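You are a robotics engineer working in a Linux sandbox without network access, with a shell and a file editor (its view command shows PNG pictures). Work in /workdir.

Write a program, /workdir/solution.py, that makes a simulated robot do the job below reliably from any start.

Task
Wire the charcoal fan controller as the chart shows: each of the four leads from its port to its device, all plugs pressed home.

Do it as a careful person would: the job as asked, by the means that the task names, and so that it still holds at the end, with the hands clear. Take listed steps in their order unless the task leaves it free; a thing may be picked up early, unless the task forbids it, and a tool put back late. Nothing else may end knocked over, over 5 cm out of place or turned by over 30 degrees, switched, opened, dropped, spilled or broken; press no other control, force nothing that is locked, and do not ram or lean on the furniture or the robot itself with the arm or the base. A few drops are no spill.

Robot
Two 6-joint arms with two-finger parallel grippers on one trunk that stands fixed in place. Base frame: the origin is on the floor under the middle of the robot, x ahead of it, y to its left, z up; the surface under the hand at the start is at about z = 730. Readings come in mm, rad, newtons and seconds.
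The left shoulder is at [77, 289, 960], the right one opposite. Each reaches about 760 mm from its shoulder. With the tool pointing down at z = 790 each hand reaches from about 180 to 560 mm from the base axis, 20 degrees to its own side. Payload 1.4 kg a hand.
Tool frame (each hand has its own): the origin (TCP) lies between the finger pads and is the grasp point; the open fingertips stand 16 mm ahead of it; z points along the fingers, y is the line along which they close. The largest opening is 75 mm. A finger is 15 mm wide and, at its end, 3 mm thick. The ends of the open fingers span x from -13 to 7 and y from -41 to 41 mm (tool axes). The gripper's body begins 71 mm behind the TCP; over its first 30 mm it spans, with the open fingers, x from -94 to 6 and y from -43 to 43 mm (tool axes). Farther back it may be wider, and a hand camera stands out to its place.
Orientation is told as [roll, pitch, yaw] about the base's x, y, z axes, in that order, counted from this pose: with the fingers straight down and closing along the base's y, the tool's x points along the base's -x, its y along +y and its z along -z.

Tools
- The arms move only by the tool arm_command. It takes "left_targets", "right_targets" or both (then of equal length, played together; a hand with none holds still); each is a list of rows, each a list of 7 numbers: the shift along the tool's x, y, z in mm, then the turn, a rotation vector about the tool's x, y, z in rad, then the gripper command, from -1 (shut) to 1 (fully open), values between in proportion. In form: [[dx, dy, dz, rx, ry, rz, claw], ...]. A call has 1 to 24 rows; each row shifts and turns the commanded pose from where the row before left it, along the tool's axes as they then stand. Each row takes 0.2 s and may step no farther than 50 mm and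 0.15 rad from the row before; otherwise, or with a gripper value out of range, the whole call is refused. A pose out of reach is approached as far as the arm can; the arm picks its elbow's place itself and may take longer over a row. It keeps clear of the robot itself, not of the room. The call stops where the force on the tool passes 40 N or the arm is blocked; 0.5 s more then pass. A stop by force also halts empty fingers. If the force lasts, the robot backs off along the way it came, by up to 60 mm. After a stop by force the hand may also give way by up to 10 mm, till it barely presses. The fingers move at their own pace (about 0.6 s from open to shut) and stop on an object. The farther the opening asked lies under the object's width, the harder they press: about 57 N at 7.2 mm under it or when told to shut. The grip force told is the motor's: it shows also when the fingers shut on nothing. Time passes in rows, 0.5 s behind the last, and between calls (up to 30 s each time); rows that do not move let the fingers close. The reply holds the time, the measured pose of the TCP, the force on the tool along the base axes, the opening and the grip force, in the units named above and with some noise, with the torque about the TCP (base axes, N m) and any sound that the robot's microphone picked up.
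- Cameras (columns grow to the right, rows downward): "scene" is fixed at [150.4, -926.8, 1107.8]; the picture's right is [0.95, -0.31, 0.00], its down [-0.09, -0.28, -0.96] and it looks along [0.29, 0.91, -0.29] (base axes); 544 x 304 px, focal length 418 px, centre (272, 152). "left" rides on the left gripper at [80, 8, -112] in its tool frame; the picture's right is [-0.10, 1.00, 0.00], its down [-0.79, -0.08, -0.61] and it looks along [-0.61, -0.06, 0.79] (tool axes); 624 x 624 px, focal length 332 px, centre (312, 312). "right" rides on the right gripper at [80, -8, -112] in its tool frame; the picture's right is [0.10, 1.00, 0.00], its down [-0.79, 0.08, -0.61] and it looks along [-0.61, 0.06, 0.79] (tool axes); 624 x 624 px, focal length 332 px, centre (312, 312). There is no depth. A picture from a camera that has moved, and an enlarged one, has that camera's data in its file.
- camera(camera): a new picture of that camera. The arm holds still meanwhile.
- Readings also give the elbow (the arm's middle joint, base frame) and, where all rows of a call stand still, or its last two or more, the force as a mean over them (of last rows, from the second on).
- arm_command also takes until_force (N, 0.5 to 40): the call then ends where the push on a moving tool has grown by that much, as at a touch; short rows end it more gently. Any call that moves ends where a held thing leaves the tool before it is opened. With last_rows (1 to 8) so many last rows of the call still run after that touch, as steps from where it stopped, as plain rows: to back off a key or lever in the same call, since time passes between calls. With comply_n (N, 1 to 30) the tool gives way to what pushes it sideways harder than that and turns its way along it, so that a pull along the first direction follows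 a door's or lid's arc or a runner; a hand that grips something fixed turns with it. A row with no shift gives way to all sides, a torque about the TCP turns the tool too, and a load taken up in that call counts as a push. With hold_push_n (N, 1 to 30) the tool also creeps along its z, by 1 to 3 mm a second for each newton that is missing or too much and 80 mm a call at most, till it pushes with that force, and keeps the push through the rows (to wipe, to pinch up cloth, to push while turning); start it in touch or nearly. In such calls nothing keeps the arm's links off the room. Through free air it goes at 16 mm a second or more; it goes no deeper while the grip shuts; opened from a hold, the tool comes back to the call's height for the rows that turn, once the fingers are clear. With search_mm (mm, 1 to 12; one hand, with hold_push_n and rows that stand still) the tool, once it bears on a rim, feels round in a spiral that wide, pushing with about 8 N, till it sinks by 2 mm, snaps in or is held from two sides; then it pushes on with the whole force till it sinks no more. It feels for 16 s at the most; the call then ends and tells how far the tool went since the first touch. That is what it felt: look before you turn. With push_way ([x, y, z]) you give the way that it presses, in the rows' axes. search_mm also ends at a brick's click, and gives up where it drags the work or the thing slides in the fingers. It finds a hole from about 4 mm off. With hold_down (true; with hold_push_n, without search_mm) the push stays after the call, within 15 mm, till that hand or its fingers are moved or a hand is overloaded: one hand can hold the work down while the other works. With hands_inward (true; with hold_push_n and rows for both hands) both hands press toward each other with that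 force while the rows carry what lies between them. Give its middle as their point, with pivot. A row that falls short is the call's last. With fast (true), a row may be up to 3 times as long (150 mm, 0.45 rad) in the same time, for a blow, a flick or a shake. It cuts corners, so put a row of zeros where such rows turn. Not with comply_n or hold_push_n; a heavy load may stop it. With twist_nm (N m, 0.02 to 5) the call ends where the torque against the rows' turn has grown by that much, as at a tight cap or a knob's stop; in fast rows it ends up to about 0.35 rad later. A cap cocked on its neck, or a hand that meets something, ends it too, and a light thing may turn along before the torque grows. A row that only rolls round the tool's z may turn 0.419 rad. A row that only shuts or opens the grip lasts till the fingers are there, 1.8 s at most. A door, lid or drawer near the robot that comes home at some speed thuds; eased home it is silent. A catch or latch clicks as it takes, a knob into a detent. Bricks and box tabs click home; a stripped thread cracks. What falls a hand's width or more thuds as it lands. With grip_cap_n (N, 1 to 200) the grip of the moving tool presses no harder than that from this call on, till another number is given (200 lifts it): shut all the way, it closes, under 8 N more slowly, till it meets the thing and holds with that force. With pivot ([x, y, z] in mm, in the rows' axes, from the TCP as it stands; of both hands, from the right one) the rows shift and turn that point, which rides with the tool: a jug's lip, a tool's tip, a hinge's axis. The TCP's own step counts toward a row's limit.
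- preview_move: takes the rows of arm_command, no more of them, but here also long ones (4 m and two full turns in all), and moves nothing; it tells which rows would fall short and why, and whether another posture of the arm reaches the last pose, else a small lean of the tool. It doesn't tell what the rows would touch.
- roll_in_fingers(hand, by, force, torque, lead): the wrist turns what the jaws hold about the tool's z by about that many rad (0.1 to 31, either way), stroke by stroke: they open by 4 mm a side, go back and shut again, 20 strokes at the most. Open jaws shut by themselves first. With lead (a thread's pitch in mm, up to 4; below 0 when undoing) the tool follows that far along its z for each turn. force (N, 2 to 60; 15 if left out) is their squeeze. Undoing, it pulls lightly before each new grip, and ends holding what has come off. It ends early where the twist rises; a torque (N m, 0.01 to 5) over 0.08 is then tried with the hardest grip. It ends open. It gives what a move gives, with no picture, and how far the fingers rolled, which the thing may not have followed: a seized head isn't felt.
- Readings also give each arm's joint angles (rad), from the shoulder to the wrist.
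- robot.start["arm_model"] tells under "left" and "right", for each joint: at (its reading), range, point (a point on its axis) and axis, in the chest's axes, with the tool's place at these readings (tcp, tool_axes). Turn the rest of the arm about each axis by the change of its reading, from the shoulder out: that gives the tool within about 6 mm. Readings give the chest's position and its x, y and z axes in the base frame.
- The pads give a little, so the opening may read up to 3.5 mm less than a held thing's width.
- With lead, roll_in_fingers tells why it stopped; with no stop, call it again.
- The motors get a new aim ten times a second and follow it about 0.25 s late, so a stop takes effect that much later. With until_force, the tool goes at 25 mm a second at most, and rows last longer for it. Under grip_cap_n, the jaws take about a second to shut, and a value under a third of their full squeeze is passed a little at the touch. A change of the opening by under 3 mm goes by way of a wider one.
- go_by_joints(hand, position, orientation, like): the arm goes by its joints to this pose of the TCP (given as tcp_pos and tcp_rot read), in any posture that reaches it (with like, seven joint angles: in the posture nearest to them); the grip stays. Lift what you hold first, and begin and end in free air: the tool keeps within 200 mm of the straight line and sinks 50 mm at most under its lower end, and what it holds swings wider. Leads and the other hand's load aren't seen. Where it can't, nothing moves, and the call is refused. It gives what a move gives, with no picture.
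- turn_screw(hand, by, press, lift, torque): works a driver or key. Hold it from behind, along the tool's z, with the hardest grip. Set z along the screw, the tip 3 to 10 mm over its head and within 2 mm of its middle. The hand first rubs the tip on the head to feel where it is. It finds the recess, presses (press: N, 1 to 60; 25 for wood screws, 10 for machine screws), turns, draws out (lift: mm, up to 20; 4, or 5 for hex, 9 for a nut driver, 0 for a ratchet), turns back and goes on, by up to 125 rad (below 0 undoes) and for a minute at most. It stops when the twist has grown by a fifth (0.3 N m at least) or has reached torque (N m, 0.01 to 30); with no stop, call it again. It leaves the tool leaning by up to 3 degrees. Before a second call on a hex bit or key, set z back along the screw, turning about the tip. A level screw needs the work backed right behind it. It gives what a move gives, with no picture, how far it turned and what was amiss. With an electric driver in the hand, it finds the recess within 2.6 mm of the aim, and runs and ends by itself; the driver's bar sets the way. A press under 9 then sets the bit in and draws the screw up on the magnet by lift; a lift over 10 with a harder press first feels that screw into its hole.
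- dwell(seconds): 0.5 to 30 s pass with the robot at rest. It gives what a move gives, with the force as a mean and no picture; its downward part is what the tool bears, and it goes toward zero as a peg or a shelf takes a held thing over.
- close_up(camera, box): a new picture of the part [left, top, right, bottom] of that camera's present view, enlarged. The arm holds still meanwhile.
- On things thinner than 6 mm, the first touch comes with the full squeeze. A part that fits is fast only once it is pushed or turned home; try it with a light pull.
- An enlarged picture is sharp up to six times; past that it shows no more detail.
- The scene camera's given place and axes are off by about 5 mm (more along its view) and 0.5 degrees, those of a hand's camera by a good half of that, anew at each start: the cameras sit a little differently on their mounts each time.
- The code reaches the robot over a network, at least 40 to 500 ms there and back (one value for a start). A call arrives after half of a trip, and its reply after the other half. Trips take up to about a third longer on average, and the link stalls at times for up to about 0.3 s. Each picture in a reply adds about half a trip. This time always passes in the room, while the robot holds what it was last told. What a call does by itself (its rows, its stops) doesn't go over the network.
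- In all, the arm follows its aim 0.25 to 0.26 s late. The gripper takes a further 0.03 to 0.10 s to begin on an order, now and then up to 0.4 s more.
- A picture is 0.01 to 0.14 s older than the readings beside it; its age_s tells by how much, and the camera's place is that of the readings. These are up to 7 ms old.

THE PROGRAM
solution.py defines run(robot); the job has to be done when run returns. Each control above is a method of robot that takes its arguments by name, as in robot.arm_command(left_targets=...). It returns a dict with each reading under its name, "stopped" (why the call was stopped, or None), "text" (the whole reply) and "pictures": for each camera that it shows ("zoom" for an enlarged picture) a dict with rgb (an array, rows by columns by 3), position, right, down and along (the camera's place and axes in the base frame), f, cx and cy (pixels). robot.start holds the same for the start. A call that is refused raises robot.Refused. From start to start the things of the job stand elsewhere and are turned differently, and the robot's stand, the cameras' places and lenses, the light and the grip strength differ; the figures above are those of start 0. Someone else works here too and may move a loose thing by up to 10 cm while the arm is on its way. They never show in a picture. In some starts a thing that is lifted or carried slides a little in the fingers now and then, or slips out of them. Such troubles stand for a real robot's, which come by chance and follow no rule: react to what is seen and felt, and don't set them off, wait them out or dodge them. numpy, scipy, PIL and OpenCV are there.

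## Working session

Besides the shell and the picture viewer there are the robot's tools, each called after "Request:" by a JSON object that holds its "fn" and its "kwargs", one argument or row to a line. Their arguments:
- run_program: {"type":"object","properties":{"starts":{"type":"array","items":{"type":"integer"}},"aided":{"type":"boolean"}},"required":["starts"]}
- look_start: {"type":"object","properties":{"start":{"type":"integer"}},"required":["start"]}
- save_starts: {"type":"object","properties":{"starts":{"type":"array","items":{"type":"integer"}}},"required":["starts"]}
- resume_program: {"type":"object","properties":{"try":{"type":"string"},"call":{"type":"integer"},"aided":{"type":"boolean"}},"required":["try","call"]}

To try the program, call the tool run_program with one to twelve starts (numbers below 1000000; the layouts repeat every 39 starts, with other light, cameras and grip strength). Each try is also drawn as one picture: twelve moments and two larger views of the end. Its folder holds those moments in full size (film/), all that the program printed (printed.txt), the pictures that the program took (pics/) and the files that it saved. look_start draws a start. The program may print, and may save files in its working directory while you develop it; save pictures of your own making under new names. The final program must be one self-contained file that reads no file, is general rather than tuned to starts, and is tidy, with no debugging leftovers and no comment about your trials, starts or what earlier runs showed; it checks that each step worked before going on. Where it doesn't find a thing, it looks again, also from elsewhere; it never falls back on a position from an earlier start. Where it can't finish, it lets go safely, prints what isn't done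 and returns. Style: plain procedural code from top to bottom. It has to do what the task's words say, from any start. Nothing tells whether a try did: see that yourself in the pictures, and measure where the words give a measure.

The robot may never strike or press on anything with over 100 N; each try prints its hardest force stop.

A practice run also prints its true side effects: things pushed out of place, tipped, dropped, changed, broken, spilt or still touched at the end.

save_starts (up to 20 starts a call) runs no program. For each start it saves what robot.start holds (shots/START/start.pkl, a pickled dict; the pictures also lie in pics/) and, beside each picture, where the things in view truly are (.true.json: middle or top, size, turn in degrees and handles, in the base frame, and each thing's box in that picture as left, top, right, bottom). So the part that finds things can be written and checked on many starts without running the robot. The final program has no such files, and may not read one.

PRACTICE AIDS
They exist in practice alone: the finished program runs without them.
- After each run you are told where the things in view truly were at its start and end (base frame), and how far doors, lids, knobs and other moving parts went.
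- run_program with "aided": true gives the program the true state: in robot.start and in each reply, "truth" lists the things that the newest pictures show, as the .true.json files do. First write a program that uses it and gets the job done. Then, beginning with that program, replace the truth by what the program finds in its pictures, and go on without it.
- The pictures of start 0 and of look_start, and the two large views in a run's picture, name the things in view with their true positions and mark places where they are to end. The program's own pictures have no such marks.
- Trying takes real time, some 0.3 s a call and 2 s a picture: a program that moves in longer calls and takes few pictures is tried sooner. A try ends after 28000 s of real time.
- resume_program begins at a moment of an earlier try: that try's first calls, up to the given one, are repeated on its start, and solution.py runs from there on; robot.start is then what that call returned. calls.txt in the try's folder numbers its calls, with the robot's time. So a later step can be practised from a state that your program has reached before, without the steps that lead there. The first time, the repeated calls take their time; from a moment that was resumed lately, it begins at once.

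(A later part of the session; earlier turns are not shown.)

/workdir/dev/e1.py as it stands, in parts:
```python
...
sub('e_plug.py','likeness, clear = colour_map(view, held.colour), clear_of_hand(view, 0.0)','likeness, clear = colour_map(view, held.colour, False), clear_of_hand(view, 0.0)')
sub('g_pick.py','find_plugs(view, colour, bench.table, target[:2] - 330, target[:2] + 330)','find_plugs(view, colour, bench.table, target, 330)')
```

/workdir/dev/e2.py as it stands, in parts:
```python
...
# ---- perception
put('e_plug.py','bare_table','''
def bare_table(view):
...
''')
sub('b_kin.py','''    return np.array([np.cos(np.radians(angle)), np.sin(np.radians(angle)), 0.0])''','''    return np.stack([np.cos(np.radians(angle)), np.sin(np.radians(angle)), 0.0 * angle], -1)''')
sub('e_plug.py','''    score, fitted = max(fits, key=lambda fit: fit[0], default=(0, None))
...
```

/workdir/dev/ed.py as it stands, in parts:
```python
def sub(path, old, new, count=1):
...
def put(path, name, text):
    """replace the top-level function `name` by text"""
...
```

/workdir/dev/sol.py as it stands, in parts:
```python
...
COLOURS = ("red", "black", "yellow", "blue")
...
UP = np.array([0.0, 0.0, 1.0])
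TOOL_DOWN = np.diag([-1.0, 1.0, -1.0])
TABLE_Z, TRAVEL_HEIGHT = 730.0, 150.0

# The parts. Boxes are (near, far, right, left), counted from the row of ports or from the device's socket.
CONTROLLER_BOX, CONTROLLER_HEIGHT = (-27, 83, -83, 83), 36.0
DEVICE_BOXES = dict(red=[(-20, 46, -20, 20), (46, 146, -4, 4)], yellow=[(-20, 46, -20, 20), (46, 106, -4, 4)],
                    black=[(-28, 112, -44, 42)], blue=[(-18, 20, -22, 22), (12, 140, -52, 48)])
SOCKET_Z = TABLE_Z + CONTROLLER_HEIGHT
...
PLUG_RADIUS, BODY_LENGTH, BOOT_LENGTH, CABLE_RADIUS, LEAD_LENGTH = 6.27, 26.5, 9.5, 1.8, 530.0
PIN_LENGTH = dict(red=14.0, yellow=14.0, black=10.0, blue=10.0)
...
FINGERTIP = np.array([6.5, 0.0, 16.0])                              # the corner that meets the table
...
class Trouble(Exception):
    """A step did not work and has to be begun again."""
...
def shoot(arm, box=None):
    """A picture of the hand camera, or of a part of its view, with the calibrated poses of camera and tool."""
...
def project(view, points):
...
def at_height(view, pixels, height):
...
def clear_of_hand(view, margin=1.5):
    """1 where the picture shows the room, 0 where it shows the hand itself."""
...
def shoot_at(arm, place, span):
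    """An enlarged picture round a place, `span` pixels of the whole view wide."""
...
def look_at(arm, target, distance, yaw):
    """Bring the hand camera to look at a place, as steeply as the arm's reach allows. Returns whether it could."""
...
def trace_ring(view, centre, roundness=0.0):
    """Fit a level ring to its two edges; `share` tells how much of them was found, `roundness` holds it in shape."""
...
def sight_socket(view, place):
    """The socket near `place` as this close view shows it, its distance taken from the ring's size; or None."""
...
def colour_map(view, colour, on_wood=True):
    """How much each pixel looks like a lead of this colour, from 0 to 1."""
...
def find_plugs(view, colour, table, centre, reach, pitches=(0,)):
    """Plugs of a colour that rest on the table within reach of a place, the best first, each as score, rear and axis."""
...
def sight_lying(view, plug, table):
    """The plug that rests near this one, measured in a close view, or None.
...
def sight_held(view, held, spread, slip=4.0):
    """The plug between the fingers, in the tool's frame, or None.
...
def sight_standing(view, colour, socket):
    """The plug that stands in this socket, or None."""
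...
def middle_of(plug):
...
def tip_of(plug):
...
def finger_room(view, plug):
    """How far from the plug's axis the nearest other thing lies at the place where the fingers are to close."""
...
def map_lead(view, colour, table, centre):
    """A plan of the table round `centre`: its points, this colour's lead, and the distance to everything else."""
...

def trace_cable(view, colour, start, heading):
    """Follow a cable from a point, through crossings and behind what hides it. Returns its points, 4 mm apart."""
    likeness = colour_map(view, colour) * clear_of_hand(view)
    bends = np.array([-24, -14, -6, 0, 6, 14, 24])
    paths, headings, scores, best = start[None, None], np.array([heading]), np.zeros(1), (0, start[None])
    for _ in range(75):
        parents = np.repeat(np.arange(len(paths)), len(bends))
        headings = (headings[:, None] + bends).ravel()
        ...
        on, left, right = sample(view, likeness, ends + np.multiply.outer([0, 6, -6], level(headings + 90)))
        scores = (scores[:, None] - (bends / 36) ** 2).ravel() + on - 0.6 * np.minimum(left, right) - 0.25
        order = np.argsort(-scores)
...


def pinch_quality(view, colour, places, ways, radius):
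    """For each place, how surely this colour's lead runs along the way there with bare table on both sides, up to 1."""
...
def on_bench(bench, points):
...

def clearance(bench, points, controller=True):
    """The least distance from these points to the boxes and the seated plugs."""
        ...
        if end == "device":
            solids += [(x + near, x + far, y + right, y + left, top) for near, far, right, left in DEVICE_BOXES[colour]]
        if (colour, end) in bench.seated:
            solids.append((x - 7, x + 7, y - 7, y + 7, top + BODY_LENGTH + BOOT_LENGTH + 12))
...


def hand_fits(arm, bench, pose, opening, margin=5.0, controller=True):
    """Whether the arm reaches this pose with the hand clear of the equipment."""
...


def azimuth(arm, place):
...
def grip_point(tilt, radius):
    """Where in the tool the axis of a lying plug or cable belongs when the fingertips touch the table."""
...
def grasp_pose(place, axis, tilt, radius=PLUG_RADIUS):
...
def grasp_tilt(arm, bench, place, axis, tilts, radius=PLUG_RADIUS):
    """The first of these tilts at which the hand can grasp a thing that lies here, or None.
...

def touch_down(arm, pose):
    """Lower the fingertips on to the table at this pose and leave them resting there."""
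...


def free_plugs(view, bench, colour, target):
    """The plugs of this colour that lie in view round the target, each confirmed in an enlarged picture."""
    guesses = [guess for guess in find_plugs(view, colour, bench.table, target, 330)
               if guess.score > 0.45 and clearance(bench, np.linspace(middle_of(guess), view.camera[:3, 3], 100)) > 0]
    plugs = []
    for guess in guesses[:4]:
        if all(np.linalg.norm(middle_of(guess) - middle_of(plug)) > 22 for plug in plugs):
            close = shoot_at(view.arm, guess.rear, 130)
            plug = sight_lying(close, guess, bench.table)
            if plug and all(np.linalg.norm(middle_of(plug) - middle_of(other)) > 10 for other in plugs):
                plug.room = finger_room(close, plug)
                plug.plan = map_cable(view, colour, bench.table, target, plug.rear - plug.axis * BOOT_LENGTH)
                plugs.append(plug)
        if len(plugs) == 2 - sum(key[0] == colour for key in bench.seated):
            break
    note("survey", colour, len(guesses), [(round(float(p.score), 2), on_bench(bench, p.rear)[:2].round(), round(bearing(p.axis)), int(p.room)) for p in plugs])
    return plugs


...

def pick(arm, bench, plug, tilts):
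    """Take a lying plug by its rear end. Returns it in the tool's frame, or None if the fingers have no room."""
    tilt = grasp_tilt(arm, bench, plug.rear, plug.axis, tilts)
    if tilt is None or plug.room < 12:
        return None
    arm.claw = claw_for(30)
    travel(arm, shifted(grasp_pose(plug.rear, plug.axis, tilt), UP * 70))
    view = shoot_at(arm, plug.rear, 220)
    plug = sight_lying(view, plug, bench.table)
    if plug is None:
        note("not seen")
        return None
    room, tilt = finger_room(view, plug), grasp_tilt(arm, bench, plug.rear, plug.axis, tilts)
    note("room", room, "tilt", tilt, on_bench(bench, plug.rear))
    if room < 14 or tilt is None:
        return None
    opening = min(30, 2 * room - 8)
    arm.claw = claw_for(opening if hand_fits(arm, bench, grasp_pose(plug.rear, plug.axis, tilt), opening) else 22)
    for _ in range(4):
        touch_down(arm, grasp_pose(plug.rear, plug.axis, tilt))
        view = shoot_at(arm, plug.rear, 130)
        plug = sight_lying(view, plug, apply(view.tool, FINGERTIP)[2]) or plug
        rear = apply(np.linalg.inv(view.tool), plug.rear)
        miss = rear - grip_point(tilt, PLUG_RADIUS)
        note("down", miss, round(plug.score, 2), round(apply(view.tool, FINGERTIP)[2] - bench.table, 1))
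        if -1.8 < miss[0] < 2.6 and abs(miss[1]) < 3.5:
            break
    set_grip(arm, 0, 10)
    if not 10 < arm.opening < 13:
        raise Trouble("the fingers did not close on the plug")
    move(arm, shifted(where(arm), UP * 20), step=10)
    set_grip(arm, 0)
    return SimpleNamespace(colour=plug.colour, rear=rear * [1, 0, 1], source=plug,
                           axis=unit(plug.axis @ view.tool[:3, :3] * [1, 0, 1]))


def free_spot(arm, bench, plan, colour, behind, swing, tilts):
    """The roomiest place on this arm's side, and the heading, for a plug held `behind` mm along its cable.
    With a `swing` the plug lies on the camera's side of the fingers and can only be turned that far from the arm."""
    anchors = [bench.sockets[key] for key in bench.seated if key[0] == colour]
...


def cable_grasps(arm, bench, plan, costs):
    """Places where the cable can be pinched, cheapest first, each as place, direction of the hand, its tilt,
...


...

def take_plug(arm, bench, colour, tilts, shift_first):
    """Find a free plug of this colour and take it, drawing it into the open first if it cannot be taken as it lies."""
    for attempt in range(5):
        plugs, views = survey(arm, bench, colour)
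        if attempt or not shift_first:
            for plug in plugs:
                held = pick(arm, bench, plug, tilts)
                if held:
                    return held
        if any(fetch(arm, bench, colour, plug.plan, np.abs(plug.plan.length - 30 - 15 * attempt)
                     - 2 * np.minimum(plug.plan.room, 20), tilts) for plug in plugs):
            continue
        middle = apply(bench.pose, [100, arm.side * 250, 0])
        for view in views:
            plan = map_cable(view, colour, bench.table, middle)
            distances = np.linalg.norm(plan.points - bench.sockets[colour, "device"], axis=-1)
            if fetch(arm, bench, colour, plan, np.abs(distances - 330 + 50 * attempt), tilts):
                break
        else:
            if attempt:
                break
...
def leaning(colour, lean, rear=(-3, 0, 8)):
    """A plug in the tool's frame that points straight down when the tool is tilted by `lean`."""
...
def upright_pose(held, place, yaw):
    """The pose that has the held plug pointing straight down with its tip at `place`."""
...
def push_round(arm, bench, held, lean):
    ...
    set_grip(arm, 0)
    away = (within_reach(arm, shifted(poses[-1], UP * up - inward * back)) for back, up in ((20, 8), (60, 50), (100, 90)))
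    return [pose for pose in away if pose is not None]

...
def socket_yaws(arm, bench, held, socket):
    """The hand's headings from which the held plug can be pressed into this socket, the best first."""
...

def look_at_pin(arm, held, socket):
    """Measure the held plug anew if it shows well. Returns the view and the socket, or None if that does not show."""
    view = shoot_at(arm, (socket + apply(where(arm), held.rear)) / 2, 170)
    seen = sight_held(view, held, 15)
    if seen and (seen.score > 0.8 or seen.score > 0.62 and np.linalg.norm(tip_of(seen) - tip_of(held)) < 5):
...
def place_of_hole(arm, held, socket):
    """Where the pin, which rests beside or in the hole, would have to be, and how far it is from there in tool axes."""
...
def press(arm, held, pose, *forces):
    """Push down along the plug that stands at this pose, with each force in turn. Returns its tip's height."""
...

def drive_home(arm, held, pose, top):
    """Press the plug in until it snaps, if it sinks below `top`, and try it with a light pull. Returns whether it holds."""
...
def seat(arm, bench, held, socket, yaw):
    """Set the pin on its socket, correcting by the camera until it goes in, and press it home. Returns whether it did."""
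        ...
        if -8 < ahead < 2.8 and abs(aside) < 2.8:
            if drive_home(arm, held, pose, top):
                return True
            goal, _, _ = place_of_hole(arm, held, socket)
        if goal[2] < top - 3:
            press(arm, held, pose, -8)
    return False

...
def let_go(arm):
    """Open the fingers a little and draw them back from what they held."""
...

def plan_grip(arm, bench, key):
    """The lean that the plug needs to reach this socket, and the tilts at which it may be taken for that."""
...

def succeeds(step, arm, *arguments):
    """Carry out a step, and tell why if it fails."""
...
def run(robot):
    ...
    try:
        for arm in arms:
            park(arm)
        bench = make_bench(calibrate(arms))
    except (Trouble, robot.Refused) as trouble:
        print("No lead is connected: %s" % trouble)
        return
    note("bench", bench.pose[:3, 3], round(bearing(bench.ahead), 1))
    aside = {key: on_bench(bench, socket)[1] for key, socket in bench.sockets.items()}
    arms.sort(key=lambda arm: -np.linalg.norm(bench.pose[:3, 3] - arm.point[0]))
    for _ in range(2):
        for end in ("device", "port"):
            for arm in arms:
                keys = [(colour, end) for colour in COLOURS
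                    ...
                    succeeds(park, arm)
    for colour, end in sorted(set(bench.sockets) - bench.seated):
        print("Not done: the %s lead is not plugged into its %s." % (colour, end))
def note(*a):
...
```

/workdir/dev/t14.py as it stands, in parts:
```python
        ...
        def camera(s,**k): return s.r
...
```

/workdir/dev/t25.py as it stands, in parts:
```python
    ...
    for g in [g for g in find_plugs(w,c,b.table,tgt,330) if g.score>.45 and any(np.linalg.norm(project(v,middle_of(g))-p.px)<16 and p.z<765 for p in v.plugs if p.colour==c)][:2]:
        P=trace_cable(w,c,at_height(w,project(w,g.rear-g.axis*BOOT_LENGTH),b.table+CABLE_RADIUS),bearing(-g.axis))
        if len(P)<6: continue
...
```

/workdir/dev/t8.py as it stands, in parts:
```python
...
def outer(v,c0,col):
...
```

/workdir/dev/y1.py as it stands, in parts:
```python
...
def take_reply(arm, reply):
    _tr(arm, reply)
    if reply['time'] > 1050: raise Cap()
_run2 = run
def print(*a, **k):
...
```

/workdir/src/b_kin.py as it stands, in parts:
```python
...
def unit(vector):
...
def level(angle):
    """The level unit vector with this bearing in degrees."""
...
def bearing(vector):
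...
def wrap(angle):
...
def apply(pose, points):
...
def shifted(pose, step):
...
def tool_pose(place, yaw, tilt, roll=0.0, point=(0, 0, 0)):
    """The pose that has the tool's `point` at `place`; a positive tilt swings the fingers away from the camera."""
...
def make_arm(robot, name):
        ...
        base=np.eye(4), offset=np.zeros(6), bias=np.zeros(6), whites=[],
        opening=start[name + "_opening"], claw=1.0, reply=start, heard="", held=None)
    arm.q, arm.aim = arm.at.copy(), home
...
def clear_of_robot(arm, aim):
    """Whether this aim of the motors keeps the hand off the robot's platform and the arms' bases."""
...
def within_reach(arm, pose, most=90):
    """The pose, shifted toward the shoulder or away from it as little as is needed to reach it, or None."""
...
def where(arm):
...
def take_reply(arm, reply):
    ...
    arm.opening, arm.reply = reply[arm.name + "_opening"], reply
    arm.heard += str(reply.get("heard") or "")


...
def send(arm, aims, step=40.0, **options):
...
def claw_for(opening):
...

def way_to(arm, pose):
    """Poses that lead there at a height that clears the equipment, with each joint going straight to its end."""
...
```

View /workdir/view/t.png

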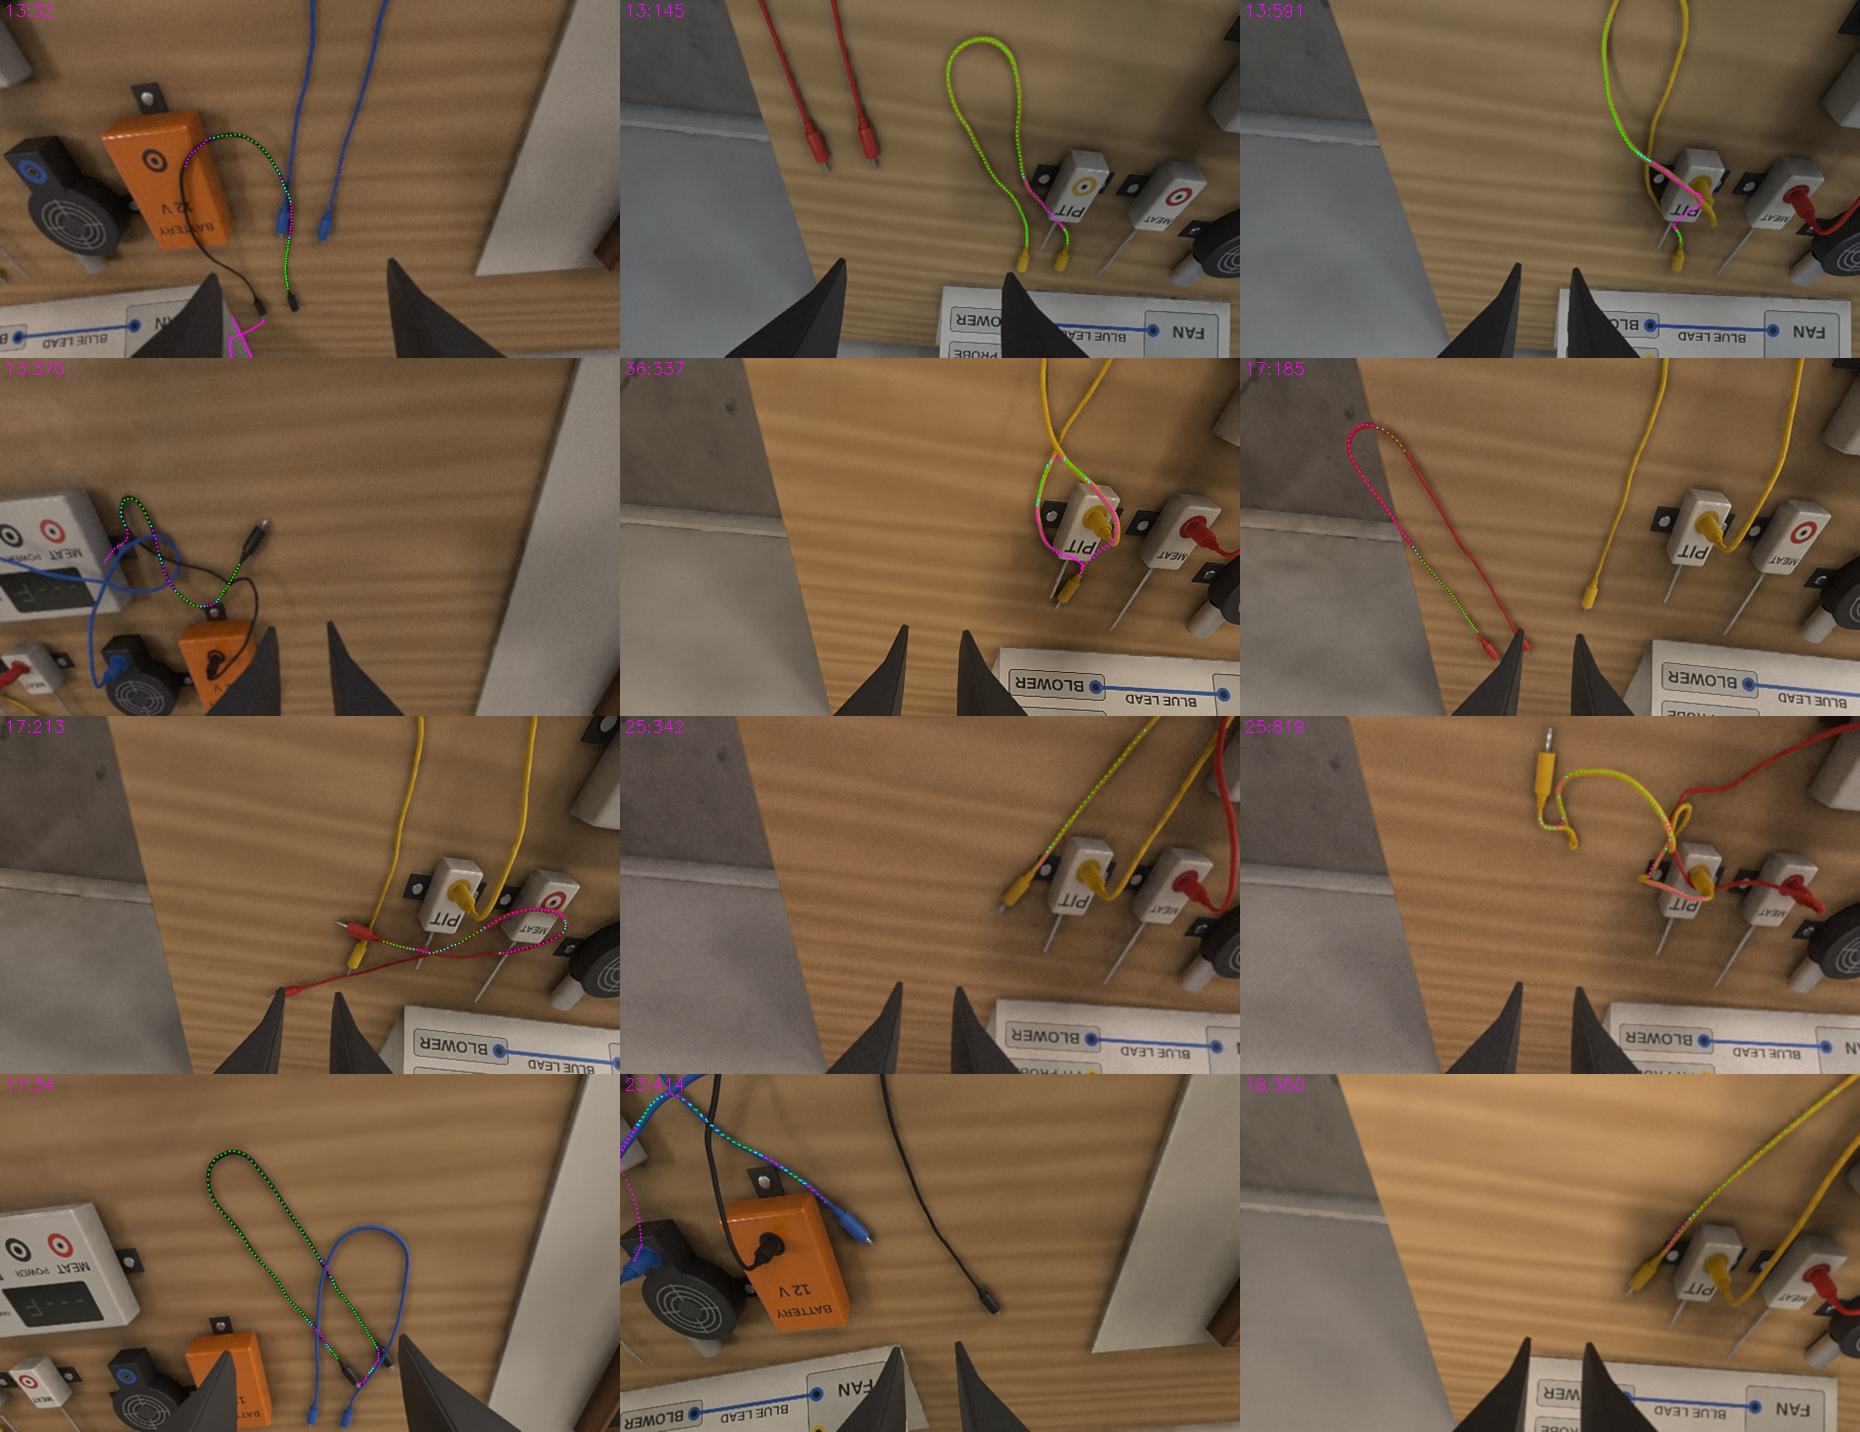

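```bash
cd /workdir/dev; cat > e3.py <<'E'
from ed import *
sub('e_plug.py','''def trace_cable(view, colour, start, heading):
    """Follow a cable from a point, through crossings and behind what hides it. Returns its points, 4 mm apart."""
    likeness = colour_map(view, colour) * clear_of_hand(view)
''','''def trace_cable(view, colour, start, heading, anchors):
    """Follow a cable from a point, through crossings and behind what hides it, but not to its seated end.
    Returns its points, 4 mm apart."""
    likeness = np.minimum(1.3 * colour_map(view, colour), 1) * clear_of_hand(view)
    for anchor in anchors:
        cv2.circle(likeness, project(view, anchor + UP * 40).astype(int).tolist(), 22, -1.0, -1)
''')
sub('e_plug.py','on - 0.6 * np.minimum(left, right) - 0.25','on - 0.6 * np.minimum(left, right).clip(0) - 0.25')
sub('f_bench.py','''def hand_fits(''','''def anchors_of(bench, colour):
    """The sockets in which this lead is seated."""
    return [bench.sockets[key] for key in bench.seated if key[0] == colour]


def hand_fits(''')
put('g_pick.py','touch_down','''
def touch_down(arm, pose, force):
    """Lower the fingertips on to the table at this pose and leave them resting there with this force."""
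    move(arm, shifted(pose, UP * 15), step=20)
    settle(arm, shifted(pose, UP * 5), 1.5, tries=3)
    for depth in (5, 10, 15):
        step_to(arm, shifted(pose, -UP * depth), 6)
        if where(arm)[2, 3] > pose[2, 3] - depth + 3:
            break
    send(arm, [aim_for(arm, where(arm), -UP * force, FINGERTIP)])
''')
put('g_pick.py','free_plugs','''
def free_plugs(view, bench, colour, target):
    """The plugs of this colour that lie in view round the target, each confirmed in an enlarged picture."""
    guesses = [guess for guess in find_plugs(view, colour, bench.table, target, 330)
               if guess.score > 0.42 and clearance(bench, np.linspace(middle_of(guess), view.camera[:3, 3], 100), needles=False) > 0]
    plugs = []
    for guess in guesses[:4]:
        if all(np.linalg.norm(middle_of(guess) - middle_of(plug)) > 22 for plug in plugs):
            close = shoot_at(view.arm, guess.rear, 130)
            plug = sight_lying(close, guess, bench.table)
            if plug and all(np.linalg.norm(middle_of(plug) - middle_of(other)) > 10 for other in plugs):
                plug.room = finger_room(close, plug)
                plugs.append(plug)
        if len(plugs) == 2 - len(anchors_of(bench, colour)):
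            break
    note("survey", colour, len(guesses), [(round(float(p.score), 2), on_bench(bench, p.rear)[:2].round(), round(bearing(p.axis)), int(p.room)) for p in plugs])
    return plugs
''')
put('g_pick.py','survey','''
def table_views(arm, bench):
    """Pictures of this arm's side of the table from one place after another, each with the spot that it looks at."""
    for ahead, aside, yaw in ((210, 300, 0), (60, 280, 0), (190, 110, -45), (-30, 200, -60), (330, 280, -20), (150, -150, -50)):
        target = apply(bench.pose, [ahead, arm.side * aside, 0])
        if look_at(arm, target, 370, bearing(bench.ahead) + arm.side * yaw):
            yield shoot(arm), target


def survey(arm, bench, colour):
    """Look over the table for free plugs of this colour. Returns them, the handiest first, and the views taken."""
    views = []
    for view, target in table_views(arm, bench):
        views.append(view)
        plugs = free_plugs(view, bench, colour, target)
        if plugs:
            return sorted(plugs, key=lambda plug: abs(on_bench(bench, plug.rear)[1]) / 100 - min(plug.room, 22)), views
    return [], views


def inner_first(arm, bench, colours):
    """The colours, that of the lead nearest to the equipment first, so that no lead is drawn across a loose one."""
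    def distance_out(colour):
        aside = arm.side * on_bench(bench, map_lead(view, colour, bench.table, target).lead)[:, 1]
        note("inner", colour, (aside > 0).sum(), np.median(aside[aside > 0]))
        return np.median(aside[aside > 0]) if (aside > 0).sum() > 20 else np.inf

    for view, target in table_views(arm, bench):
        return sorted(colours, key=distance_out)
    return colours
''')
put('g_pick.py','pick','''
def pick(arm, bench, plug, tilts):
    """Take a lying plug by its rear end. Returns it in the tool's frame, or None if the fingers have no room."""
    tilt = grasp_tilt(arm, bench, plug.foot, plug.axis, tilts)
    if tilt is None or plug.room < 12:
        return None
    arm.claw = claw_for(30)
    travel(arm, shifted(grasp_pose(plug.foot, plug.axis, tilt), UP * 70))
    view = shoot_at(arm, plug.rear, 220)
    plug = sight_lying(view, plug, bench.table)
    if plug is None:
        note("not seen")
        return None
    room, tilt = finger_room(view, plug), grasp_tilt(arm, bench, plug.foot, plug.axis, tilts)
    note("room", room, "tilt", tilt, on_bench(bench, plug.rear))
    if room < 14 or tilt is None:
        return None
    opening = min(30, 2 * room - 8)
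    arm.claw = claw_for(opening if hand_fits(arm, bench, grasp_pose(plug.foot, plug.axis, tilt), opening) else 22)
    for _ in range(4):
        touch_down(arm, grasp_pose(plug.foot, plug.axis, tilt), 0.5)
        view = shoot_at(arm, plug.rear, 130)
        plug = sight_lying(view, plug, apply(view.tool, FINGERTIP)[2]) or plug
        miss = apply(np.linalg.inv(view.tool), plug.foot) - grip_point(tilt, PLUG_RADIUS)
        note("down", miss, round(plug.score, 2), round(apply(view.tool, FINGERTIP)[2] - bench.table, 1), round(plug.rear[2] - plug.foot[2], 1))
        if -1.8 < miss[0] < 2.6 and abs(miss[1]) < 3.5:
            break
    if plug.rear[2] > plug.foot[2] + 2.5:
        settle(arm, shifted(where(arm), plug.rear - plug.foot))
    to_tool = np.linalg.inv(where(arm))
    set_grip(arm, 0, 10)
    if not 10 < arm.opening < 13:
        raise Trouble("the fingers did not close on the plug")
    move(arm, shifted(where(arm), UP * 20), step=10)
    set_grip(arm, 0)
    return SimpleNamespace(colour=plug.colour, rear=apply(to_tool, plug.rear) * [1, 0, 1],
                           axis=unit(to_tool[:3, :3] @ plug.axis * [1, 0, 1]),
                           source=SimpleNamespace(colour=plug.colour, rear=plug.foot, axis=level(bearing(plug.axis))))
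''')
put('g_pick.py','free_spot','''
def holds_behind(view, bench, plug):
    """Places where this plug's lead can be taken, from the body back along the cable.
    Each has the way to the plug's nose, the length of cable up to the plug, and a cost."""
    start = at_height(view, project(view, plug.rear - plug.axis * BOOT_LENGTH), bench.table + CABLE_RADIUS)
    path = trace_cable(view, plug.colour, start, bearing(-plug.axis), anchors_of(bench, plug.colour))
    parts = [(PLUG_RADIUS, middle_of(plug)[None], level(bearing(plug.axis))[None], [-BODY_LENGTH / 2])]
    if len(path) > 6:
        parts.append((CABLE_RADIUS, path[4:-2], unit(path[2:-4] - path[6:]), BOOT_LENGTH + 4 * np.arange(4, len(path) - 2)))
    return [SimpleNamespace(colour=plug.colour, radius=radius, place=place, way=way, behind=behind, cost=behind / 120 - 3 * quality)
            for radius, places, ways, lengths in parts
            for place, way, behind, quality in zip(places, ways, lengths, pinch_quality(view, plug.colour, places, ways, radius))
            if quality > 0.12]


def holds_anywhere(view, bench, colour):
    """Places where the cable of a plug that does not show can be taken, the farther from its seated end the cheaper."""
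    places, holds = map_lead(view, colour, bench.table, at_height(view, [312, 160], bench.table)).lead[::4][:2000], []
    if len(places):
        ways = level(np.arange(-90, 90, 15))
        qualities = pinch_quality(view, colour, np.repeat(places, len(ways), 0), np.tile(ways, (len(places), 1)), CABLE_RADIUS)
        for place, quality in zip(places, qualities.reshape(len(places), -1)):
            slack = min([np.linalg.norm(place - anchor) for anchor in anchors_of(bench, colour)] + [300])
            if quality.max() > 0.4:
                holds.append(SimpleNamespace(colour=colour, radius=CABLE_RADIUS, place=place, way=ways[quality.argmax()],
                                             behind=110.0, cost=6 - slack / 100 - 3 * quality.max()))
    return holds


def free_spot(arm, bench, plan, hold, behind, swing, tilts):
    """The hand's pose, and the plug's heading, that lay the plug in the roomiest place on this arm's side; or None.
    With a `swing` the plug lies on the camera's side of the fingers and can only be turned that far from the arm."""
    spots = []
    for ahead, aside in itertools.product(range(60, 221, 40), range(170, 421, 25)):
        spot = apply(bench.pose, [ahead, arm.side * aside, PLUG_RADIUS])
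        heading = level(azimuth(arm, spot) + swing) if swing else bench.ahead
        cells = np.round(([spot + heading * step for step in range(-40, 70, 10)] - plan.points[0, 0])[:, :2] / 1.5)
        room = plan.room[tuple(np.clip(cells, 0, np.array(plan.room.shape) - 1).astype(int).T)].min()
        strain = sum(max(0, np.linalg.norm(spot - heading * behind - anchor) + hold.behind + 130 - LEAD_LENGTH)
                     for anchor in anchors_of(bench, hold.colour))
        spots.append((min(room, 45) - strain - abs(ahead - 150) / 15 - abs(aside - 290) / 15, spot, heading))
    for _, spot, heading in sorted(spots, key=lambda entry: -entry[0]):
        end = grasp_pose(spot - heading * behind + UP * (hold.radius - 2), -heading if swing else heading, 12, hold.radius)
        if grasp_tilt(arm, bench, spot + heading * 25, heading, tilts) is not None and hand_fits(arm, bench, end, 22):
            note("  spot", on_bench(bench, spot)[:2])
            return end, heading
    return None
''')
put('g_pick.py','cable_grasps','')
put('g_pick.py','pinch','''
def pinch(arm, bench, hold, way, tilt):
    """Take the lead near this hold in a light grip, from which it slides when it is caught. Returns whether it is held."""
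    opening = 2 * hold.radius + 17
    arm.claw = claw_for(opening)
    travel(arm, shifted(grasp_pose(hold.place, way, tilt, hold.radius), UP * 60))
    along, aside, angle = np.array(list(itertools.product(range(-16, 17, 4), range(-20, 21), range(-40, 41, 8)))).T
    places, ways = hold.place + np.outer(along, way) + np.outer(aside, np.cross(UP, way)), level(bearing(way) + angle)
    qualities = pinch_quality(shoot_at(arm, hold.place, 220), hold.colour, places, ways, hold.radius)
    best = (qualities * (1 - np.abs(along) / 80 - np.abs(aside) / 60 - np.abs(angle) / 300)).argmax()
    poses = [grasp_pose(places[best], heading, tilt, hold.radius) for heading in (ways[best], way)]
    poses = [pose for pose in poses if hand_fits(arm, bench, pose, opening, 2)]
    note("  aim", round(float(qualities[best]), 2), along[best], aside[best], angle[best], len(poses))
    if qualities[best] < 0.15 or not poses:
        return False
    touch_down(arm, poses[0], 1.5)
    set_grip(arm, 2 * CABLE_RADIUS - 1.1, 8)
    note("pinched", arm.opening, arm.reply[arm.name + "_finger_force"])
    if arm.reply[arm.name + "_finger_force"] > 2.5:
        return True
    set_grip(arm, opening)
    return False


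def draw_to(arm, bench, end, heading, height):
    """Carry the pinched lead to this pose at a height, the last stretch backward so that the plug trails, and let go."""
    lifted = within_reach(arm, shifted(where(arm), UP * height))
    starts = [shifted(end, heading * run + UP * (height - 10)) for run in (110, 80, 50, 20, 0)]
    start = next((pose for pose in starts if hand_fits(arm, bench, pose, 4) and on_bench(bench, pose[:3, 3])[0] < 230), end)
    if lifted is None:
        raise Trouble("the lead cannot be lifted")
    move(arm, lifted, step=12)
    between = [shifted(lifted, (start - lifted)[:3, 3] * part) for part in np.linspace(0, 1, 8)]
    if all(hand_fits(arm, bench, pose, 4) for pose in between) and start[:3, 1] @ lifted[:3, 1] > -0.5:
        move(arm, start, step=20)
    else:
        travel(arm, start, 20)
    move(arm, shifted(end, UP * 10), end, step=15)
    note("  laid", arm.opening, arm.reply[arm.name + "_finger_force"])
    let_go(arm, 30)
''')
put('g_pick.py','fetch','''
def fetch(arm, bench, plan, holds, tilts, tried, high):
    """Take the lead at the best of these holds that is not yet tried and bring its plug to a free place within reach,
    along the table or lifted `high`. Returns whether the lead was moved."""
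    misses = 0
    for hold in sorted(holds, key=lambda hold: hold.cost):
        if any(np.linalg.norm(hold.place - place) < 14 for place in tried):
            continue
        for way in (hold.way, -hold.way):
            tilt = grasp_tilt(arm, bench, hold.place, way, (6, 14, 22, 30), hold.radius)
            if tilt is not None:
                break
        else:
            continue
        tried.append(hold.place)
        swing = 78 * np.sign(wrap(bearing(hold.way) - azimuth(arm, hold.place))) * (way @ hold.way < 0)
        note("fetch", on_bench(bench, hold.place)[:2], round(bearing(way)), tilt, hold.behind, swing, round(hold.cost, 2))
        goal = free_spot(arm, bench, plan, hold, min(hold.behind, 100 if swing else 180), swing, tilts)
        if goal and pinch(arm, bench, hold, way, tilt):
            draw_to(arm, bench, *goal, 25 + bool(high or swing) * np.clip(0.7 * hold.behind, 15, 100))
            return True
        misses += 1
        if misses == 3:
            break
    return False
''')
put('g_pick.py','take_plug','''
def take_plug(arm, bench, colour, tilts, shift_first):
    """Find a free plug of this colour and take it, drawing it into the open first if it cannot be taken as it lies."""
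    tried = []
    for attempt in range(6):
        plugs, views = survey(arm, bench, colour)
        for plug in plugs if attempt or not shift_first else ():
            held = pick(arm, bench, plug, tilts)
            if held:
                return held
        if not views:
            break
        plan = map_lead(views[0], colour, bench.table, apply(bench.pose, [150, arm.side * 290, 0]))
        holds = [hold for plug in plugs for hold in holds_behind(views[-1], bench, plug)]
        if not fetch(arm, bench, plan, holds, tilts, tried, attempt > 1):
            holds = [hold for view in views for hold in holds_anywhere(view, bench, colour)]
            if not fetch(arm, bench, plan, holds, tilts, tried, True) and attempt:
                break
    raise Trouble("no plug could be taken")
''')
put('h_plug.py','let_go','')
sub('b_kin.py','''def way_to(''','''def let_go(arm, opening=24):
    """Open the fingers a little and draw them back from what they held."""
    set_grip(arm, opening)
    here = where(arm)
    away = (within_reach(arm, shifted(here, UP * up - here[:3, 2] * back)) for up, back in ((0, 35), (60, 60)))
    move(arm, *[pose for pose in away if pose is not None], step=15)


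def way_to(''')
sub('a_head.py','''DEVICE_BOXES = dict(red=[(-20, 46, -20, 20), (46, 146, -4, 4)], yellow=[(-20, 46, -20, 20), (46, 106, -4, 4)],
                    black=[(-28, 112, -44, 42)], blue=[(-18, 20, -22, 22), (12, 140, -52, 48)])''','''DEVICE_BOXES = dict(red=[(-20, 46, -20, 20)], yellow=[(-20, 46, -20, 20)], black=[(-28, 112, -44, 42)],
                    blue=[(-18, 20, -22, 22), (12, 140, -52, 48)])
NEEDLE_BOXES = dict(red=[(46, 146, -4, 4)], yellow=[(46, 106, -4, 4)], black=[], blue=[])''')
sub('f_bench.py','def clearance(bench, points, controller=True):','def clearance(bench, points, controller=True, needles=True):')
sub('f_bench.py','''            solids += [(x + near, x + far, y + right, y + left, top) for near, far, right, left in DEVICE_BOXES[colour]]''','''            solids += [(x + near, x + far, y + right, y + left, top)
                       for near, far, right, left in DEVICE_BOXES[colour] + NEEDLE_BOXES[colour] * needles]''')

# ---- seating
sub('b_kin.py','''    arm.heard += str(reply.get("heard") or "")''','''    arm.heard += str(reply.get("heard") or "")
    arm.pops += "pop" in str(reply.get("heard"))''')
sub('b_kin.py','heard="", held=None','heard="", pops=0, held=None')
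sub('h_plug.py','''    away = (within_reach(arm, shifted(poses[-1], UP * up - inward * back)) for back, up in ((20, 8), (60, 50), (100, 90)))
    return [pose for pose in away if pose is not None]''','''    swing = wrap(bearing(bench.ahead) - bearing(inward))     # turning the hand takes its cable out of the camera's view
    away = (within_reach(arm, tool_pose(poses[-1][:3, 3] + UP * up - inward * back, bearing(inward) + swing * part, lean))
            for back, up, part in ((20, 8, 0), (50, 50, 0.4), (70, 70, 0.8), (70, 90, 1.2)))
    return [pose for pose in away if pose is not None]''')
sub('h_plug.py','seen = sight_held(view, held, 15)','seen = sight_held(view, held, 15, 2.0)')
put('h_plug.py','drive_home','''
def stays_in(arm, held, pose):
    """Try a plug with a light pull. Returns whether it stayed where it was."""
    home, pops = press(arm, held, pose, 3), arm.pops
    if press(arm, held, pose, -4) > home + 6 or arm.pops > pops:
        return False
    press(arm, held, pose, 0)
    return True


def drive_home(arm, held, pose, top):
    """Press the plug in until it snaps, if it sinks below `top`. Returns whether it snapped."""
    arm.heard = ""
    depth = top - press(arm, held, pose, 12)
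    for force in (16, 19, 22, 26) if depth > 3 else ():
        if "snap" in arm.heard or not clear_of_robot(arm, aim_for(arm, where(arm), -UP * force, tip_of(held))):
            break
        try:
            press(arm, held, pose, force)
        except OutOfReach:
            raise
        except Trouble:     # the soft arm has given way as far as the robot lets it
            break
    note("home", round(depth, 1), locals().get("force"), arm.heard or False, round(top - apply(where(arm), tip_of(held))[2], 1))
    return "snap" in arm.heard
''')
sub('h_plug.py','''            if drive_home(arm, held, pose, top):
                return True
            goal, _, _ = place_of_hole(arm, held, socket)
        if goal[2] < top - 3:
            press(arm, held, pose, -8)
    return False''','''            if drive_home(arm, held, pose, top) and stays_in(arm, held, pose):
                return True
            if press(arm, held, pose, 3) < top - PIN_LENGTH[held.colour] / 2:     # it is in the hole, but cannot get home
                press(arm, held, pose, -8)
                return False
            goal, _, _ = place_of_hole(arm, held, socket)
        if goal[2] < top - 3:
            press(arm, held, pose, -8)
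    return False''')
put('h_plug.py','insert','''
def sweep(arm, bench, held, socket, yaw, way):
    """Draw the pin past the socket, just above the surface, to push aside a cable that may lie on it."""
    poses = [upright_pose(held, socket + bench.left * 5 + way * along + UP * height, yaw)
             for along, height in ((-18, 25), (-18, 1), (32, 1), (32, 25))]
    if all(hand_fits(arm, bench, pose, 12, 3) for pose in poses):
        move(arm, shifted(where(arm), UP * 25), poses[0], step=15)
        settle(arm, poses[1], 1.0, tip_of(held), 2)
        move(arm, *poses[2:], step=10)


def insert(arm, bench, held, key):
    """Seat the held plug in its socket, trying from up to four sides."""
    socket, tried = bench.sockets[key], []
    for sign in (1, -1, 1, -1):
        yaws = socket_yaws(arm, bench, held, socket)
        if not yaws:
            raise Trouble("the socket cannot be reached")
        tried.append(min(yaws, key=tried.count))
        if seat(arm, bench, held, socket, tried[-1]):
            return
        sweep(arm, bench, held, socket, tried[-1], sign * bench.ahead)
    raise Trouble("the pin did not find the hole")


def press_again(arm, bench, key):
    """Take hold of a plug that may have come loose in its socket, and press it home."""
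    socket, held = bench.sockets[key], leaning(key[0], plan_grip(arm, bench, key)[0])
    arm.claw = claw_for(26)
    for yaw in socket_yaws(arm, bench, held, socket)[:3]:
        travel(arm, upright_pose(held, socket + UP * 30, yaw), 30)
        plug = sight_standing(shoot_at(arm, socket + UP * 15, 170), key[0], socket)
        if plug:
            settle(arm, upright_pose(held, tip_of(plug) + UP * 20, yaw), 1.0, held.rear, 2)
            settle(arm, upright_pose(held, tip_of(plug), yaw), 1.0, held.rear, 2)
            set_grip(arm, 0)
            pose = where(arm)
            if 10 < arm.opening < 13:
                drive_home(arm, held, pose, socket[2])
                if stays_in(arm, held, pose):
                    bench.seated.add(key)
                    return
            break
    raise Trouble("the plug is not home")
''')
s=open('/workdir/src/i_job.py').read()
a=s.index('def plan_grip'); b=s.index('def succeeds'); pg=s[a:b]
open('/workdir/src/i_job.py','w').write(s[:a]+s[b:])
sub('h_plug.py','def look_at_pin(',pg+'def look_at_pin(')
put('i_job.py','connect','''
def withdraw(step, arm):
    """Carry out a step that clears the hand, once more if it fails."""
    return succeeds(step, arm) or succeeds(step, arm)


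def connect(arm, bench, key):
    """Put a plug of the socket's colour into the socket, beginning again after any trouble."""
    for attempt in range(3):
        if key in bench.seated or arm.reply["time"] > TIME_ALLOWED:
            return
        succeeds(plug_in, arm, bench, key, attempt == 2)
        if arm.held and arm.opening > 0.3:
            succeeds(put_down, arm, bench, arm.held)
        arm.held = None
        withdraw(let_go, arm)


def wire(arm, bench):
    """Connect what is still open of this arm's leads, one lead after the other."""
    colours = [colour for colour in arm.colours if len(anchors_of(bench, colour)) < 2]
    for colour in inner_first(arm, bench, colours) if len(colours) > 1 else colours:
        for end in ("device", "port"):
            connect(arm, bench, (colour, end))


def look_over(arm, bench):
    """Look at this arm's seated plugs, from other sides where need be, and strike out those whose sockets show empty."""
    keys = {key for key in bench.seated if key[0] in arm.colours}
    for yaw in (0, -45, -80):
        if keys and look_at(arm, np.mean([bench.sockets[key] for key in keys], 0), 300, bearing(bench.ahead) + arm.side * yaw):
            for key in sorted(keys):
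                socket = bench.sockets[key]
                view = shoot_at(arm, socket + UP * 12, 110)
                note("  ring", key, round(float(max(trace_ring(view, socket + [x, y, 0], 20.0).share for x in (0, -3, 3) for y in (0, -3, 3))), 2))
                if sight_standing(view, key[0], socket):
                    keys.remove(key)
                elif sight_socket(view, socket) is not None:
                    print("The %s lead has come out of its %s." % key)
                    keys.remove(key)
                    bench.seated.remove(key)


def review(arms, bench):
    """Check all seated plugs by eye, and by hand if more of them were heard to pop than are seen to be out."""
    count = len(bench.seated)
    for arm in arms:
        succeeds(look_over, arm, bench)
        withdraw(park, arm)
    unexplained = sum(arm.pops for arm in arms) > count - len(bench.seated)
    for arm in arms:
        arm.pops = 0
        if unexplained:
            for key in sorted(key for key in bench.seated if key[0] in arm.colours):
                bench.seated.remove(key)
                succeeds(press_again, arm, bench, key)
                withdraw(let_go, arm)
            withdraw(park, arm)
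''')
s=open('/workdir/src/i_job.py').read()
a=s.index('    aside = {key:'); b=s.index('    for colour, end in sorted(set(bench.sockets)')
s=s[:a]+'''    for arm in arms:
        arm.colours = [colour for colour in COLOURS if on_bench(bench, bench.sockets[colour, "device"])[1] * arm.side > 0]
    arms.sort(key=lambda arm: -np.linalg.norm(bench.pose[:3, 3] - arm.point[0]))
    for _ in range(4):
        for arm in arms:
            succeeds(wire, arm, bench)
            withdraw(park, arm)
        review(arms, bench)
        if len(bench.seated) == len(bench.sockets) and not any(arm.pops for arm in arms):
            print("All four leads are connected.")
            return
'''+s[b:]
open('/workdir/src/i_job.py','w').write(s)
sub('a_head.py','TABLE_Z, TRAVEL_HEIGHT = 730.0, 150.0','TABLE_Z, TRAVEL_HEIGHT = 730.0, 150.0\nTIME_ALLOWED = 3600.0       # seconds, after which no further plug is begun')
E
python e3.py; sed -i 's/> 1050: raise Cap/> 1300: raise Cap/' y1.py; ../build.sh y1; python -m pyflakes sol.py 2>&1 | head; sed -i 's/bearing(-g.axis))/bearing(-g.axis),[b.sockets[c,"device"]] if any(p.colour==c and p.z>765 for p in v.plugs) else [])/' t25.py; OMP_NUM_THREADS=1 python t25.py 13:591:yellow 13:370:black 36:337:yellow 36:385:yellow 36:425:yellow 13:649:yellow
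```

```text
python3.13: No module named pyflakes
```

View /workdir/view/t.png

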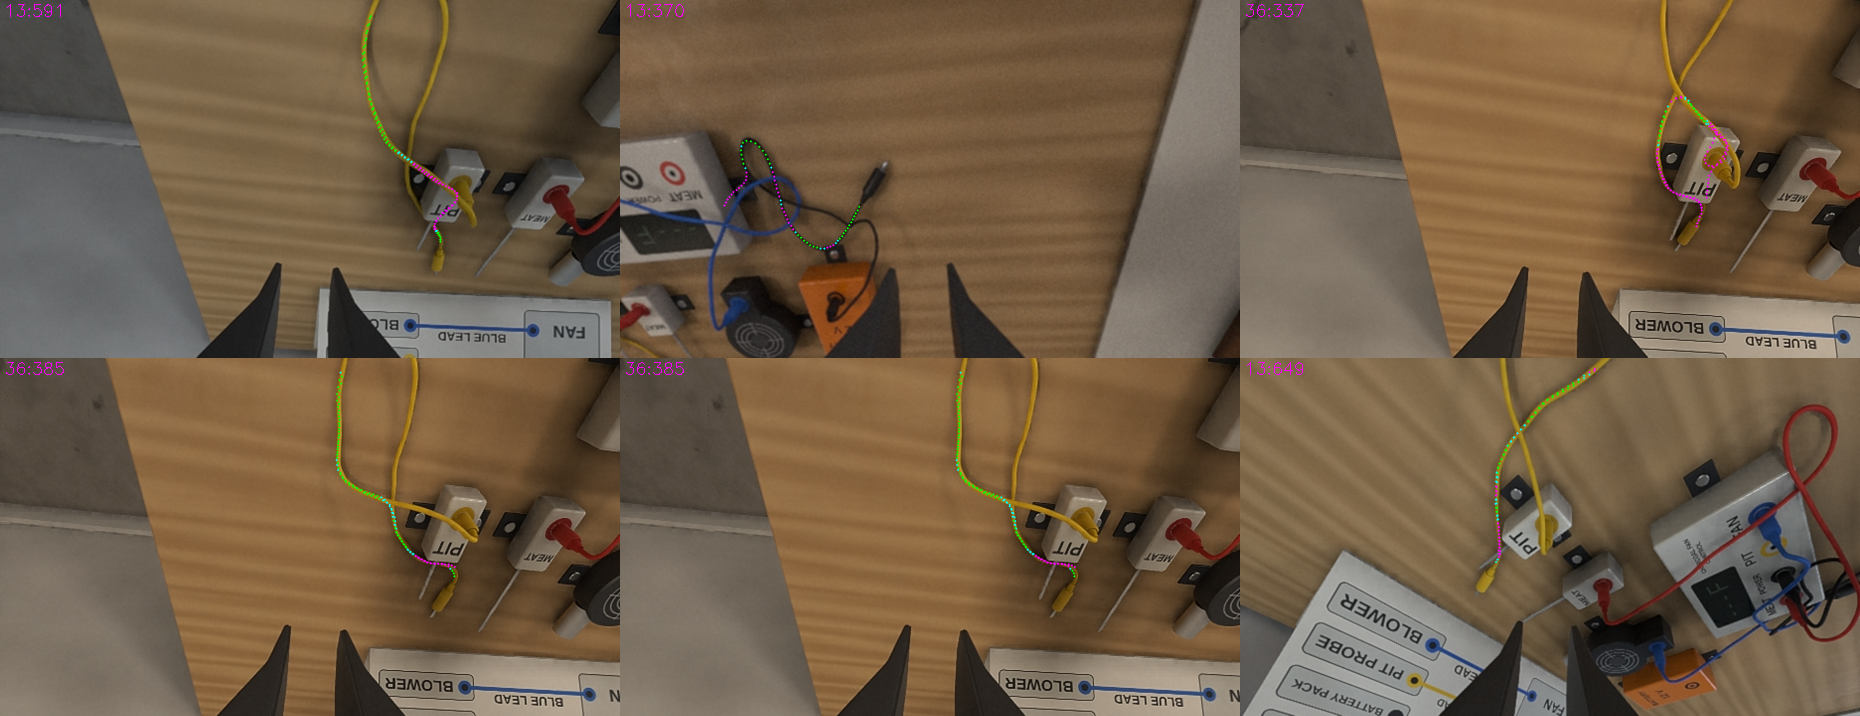

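```bash
cd /workdir/dev; cat > e4.py <<'E'
from ed import *
sub('e_plug.py','''    for _ in range(75):
        parents''','''    for weight in 0.95 ** np.arange(70):
        parents''')
sub('e_plug.py','''        scores = (scores[:, None] - (bends / 36) ** 2).ravel() + on - 0.6 * np.minimum(left, right).clip(0) - 0.25
''','''        gains = on - 0.4 * np.minimum(left, right).clip(0) - 0.25 - np.tile(bends / 32, len(paths)) ** 2
        scores = scores[parents] + weight * gains
''')
put('g_pick.py','take_plug','''
def take_plug(arm, bench, colour, tilts, shift_first):
    """Find a free plug of this colour and take it. Plugs that cannot be taken as they lie are first drawn into the open."""
    tried = []

    def fetch_one(plugs):
        holds = [hold for plug in plugs for hold in holds_behind(views[-1], bench, plug)]
        return fetch(arm, bench, views[0], holds, tilts, tried, attempt > 2)

    for attempt in range(7):
        plugs, views = survey(arm, bench, colour)
        awkward = [plug for plug in plugs if grasp_tilt(arm, bench, plug.foot, plug.axis, tilts) is None]
        if not views or attempt < 2 and fetch_one(plugs if shift_first and not attempt else awkward):
            continue
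        for plug in plugs:
            held = pick(arm, bench, plug, tilts)
            if held:
                return held
        if not fetch_one(plugs):
            holds = [hold for view in views for hold in holds_anywhere(view, bench, colour)]
            if not fetch(arm, bench, views[0], holds, tilts, tried, True) and attempt:
                break
    raise Trouble("no plug could be taken")
''')
sub('g_pick.py','def fetch(arm, bench, plan, holds','def fetch(arm, bench, view, holds')
sub('g_pick.py','goal = free_spot(arm, bench, plan, hold,','goal = free_spot(arm, bench, view, hold,')
sub('g_pick.py','def free_spot(arm, bench, plan, hold,','def free_spot(arm, bench, view, hold,')
sub('g_pick.py','''that far from the arm."""
    spots = []''','''that far from the arm."""
    plan, spots = map_lead(view, hold.colour, bench.table, apply(bench.pose, [150, arm.side * 290, 0])), []''')
E
python e4.py; ../build.sh y1; OMP_NUM_THREADS=1 python t25.py 13:591:yellow 13:370:black 36:337:yellow 36:385:yellow 36:35:yellow 13:649:yellow; cat > lint.py <<'E'
# undefined / unused names
import ast,builtins,sys,symtable
src=open('/workdir/dev/sol.py').read(); top=symtable.symtable(src,'s','exec'); G={s.get_name() for s in top.get_symbols() if s.is_assigned() or s.is_imported() or s.is_namespace()}; used=set()
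def walk(t):
    for s in t.get_symbols():
        if s.is_referenced() and (s.is_global() or t is top):
            used.add(s.get_name())
            if s.get_name() not in G and not hasattr(builtins,s.get_name()): print('undefined',t.get_name(),s.get_name())
        if t is not top and s.is_local() and not s.is_referenced() and s.get_name()!='_' and not any(s.get_name() in [x.get_name() for x in c.get_symbols()] for c in t.get_children()): print('unused local',t.get_name(),s.get_name())
    for c in t.get_children(): walk(c)
walk(top); print('unused',G-used-{'run'}); print('long lines',sum(len(l)>125 and 'note(' not in l for l in src.split('\n')))
E
python lint.py
```

```text
unused local hand_points half
unused local genexpr .0
unused local genexpr .0
unused local genexpr .0
unused local way_to lowest
unused local genexpr .0
unused local genexpr .0
unused local genexpr .0
unused local genexpr .0
unused local group_rings rings
unused local adjust gate
unused local clear_of_others colour
unused local genexpr .0
unused local anchors_of colour
unused local genexpr .0
unused local genexpr .0
unused local genexpr .0
unused local pinch bench
unused local draw_to heading
unused local genexpr .0
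unused local genexpr .0
unused local genexpr .0
unused local put_down bench
unused local put_down source
unused local put_down length
unused local genexpr .0
unused local genexpr .0
unused local genexpr .0
unused local seat bench
unused local sweep socket
unused local sweep yaw
unused local sweep way
unused local genexpr .0
unused local genexpr .0
unused local genexpr .0
unused local genexpr .0
unused local genexpr .0
unused set()
long lines 8
```

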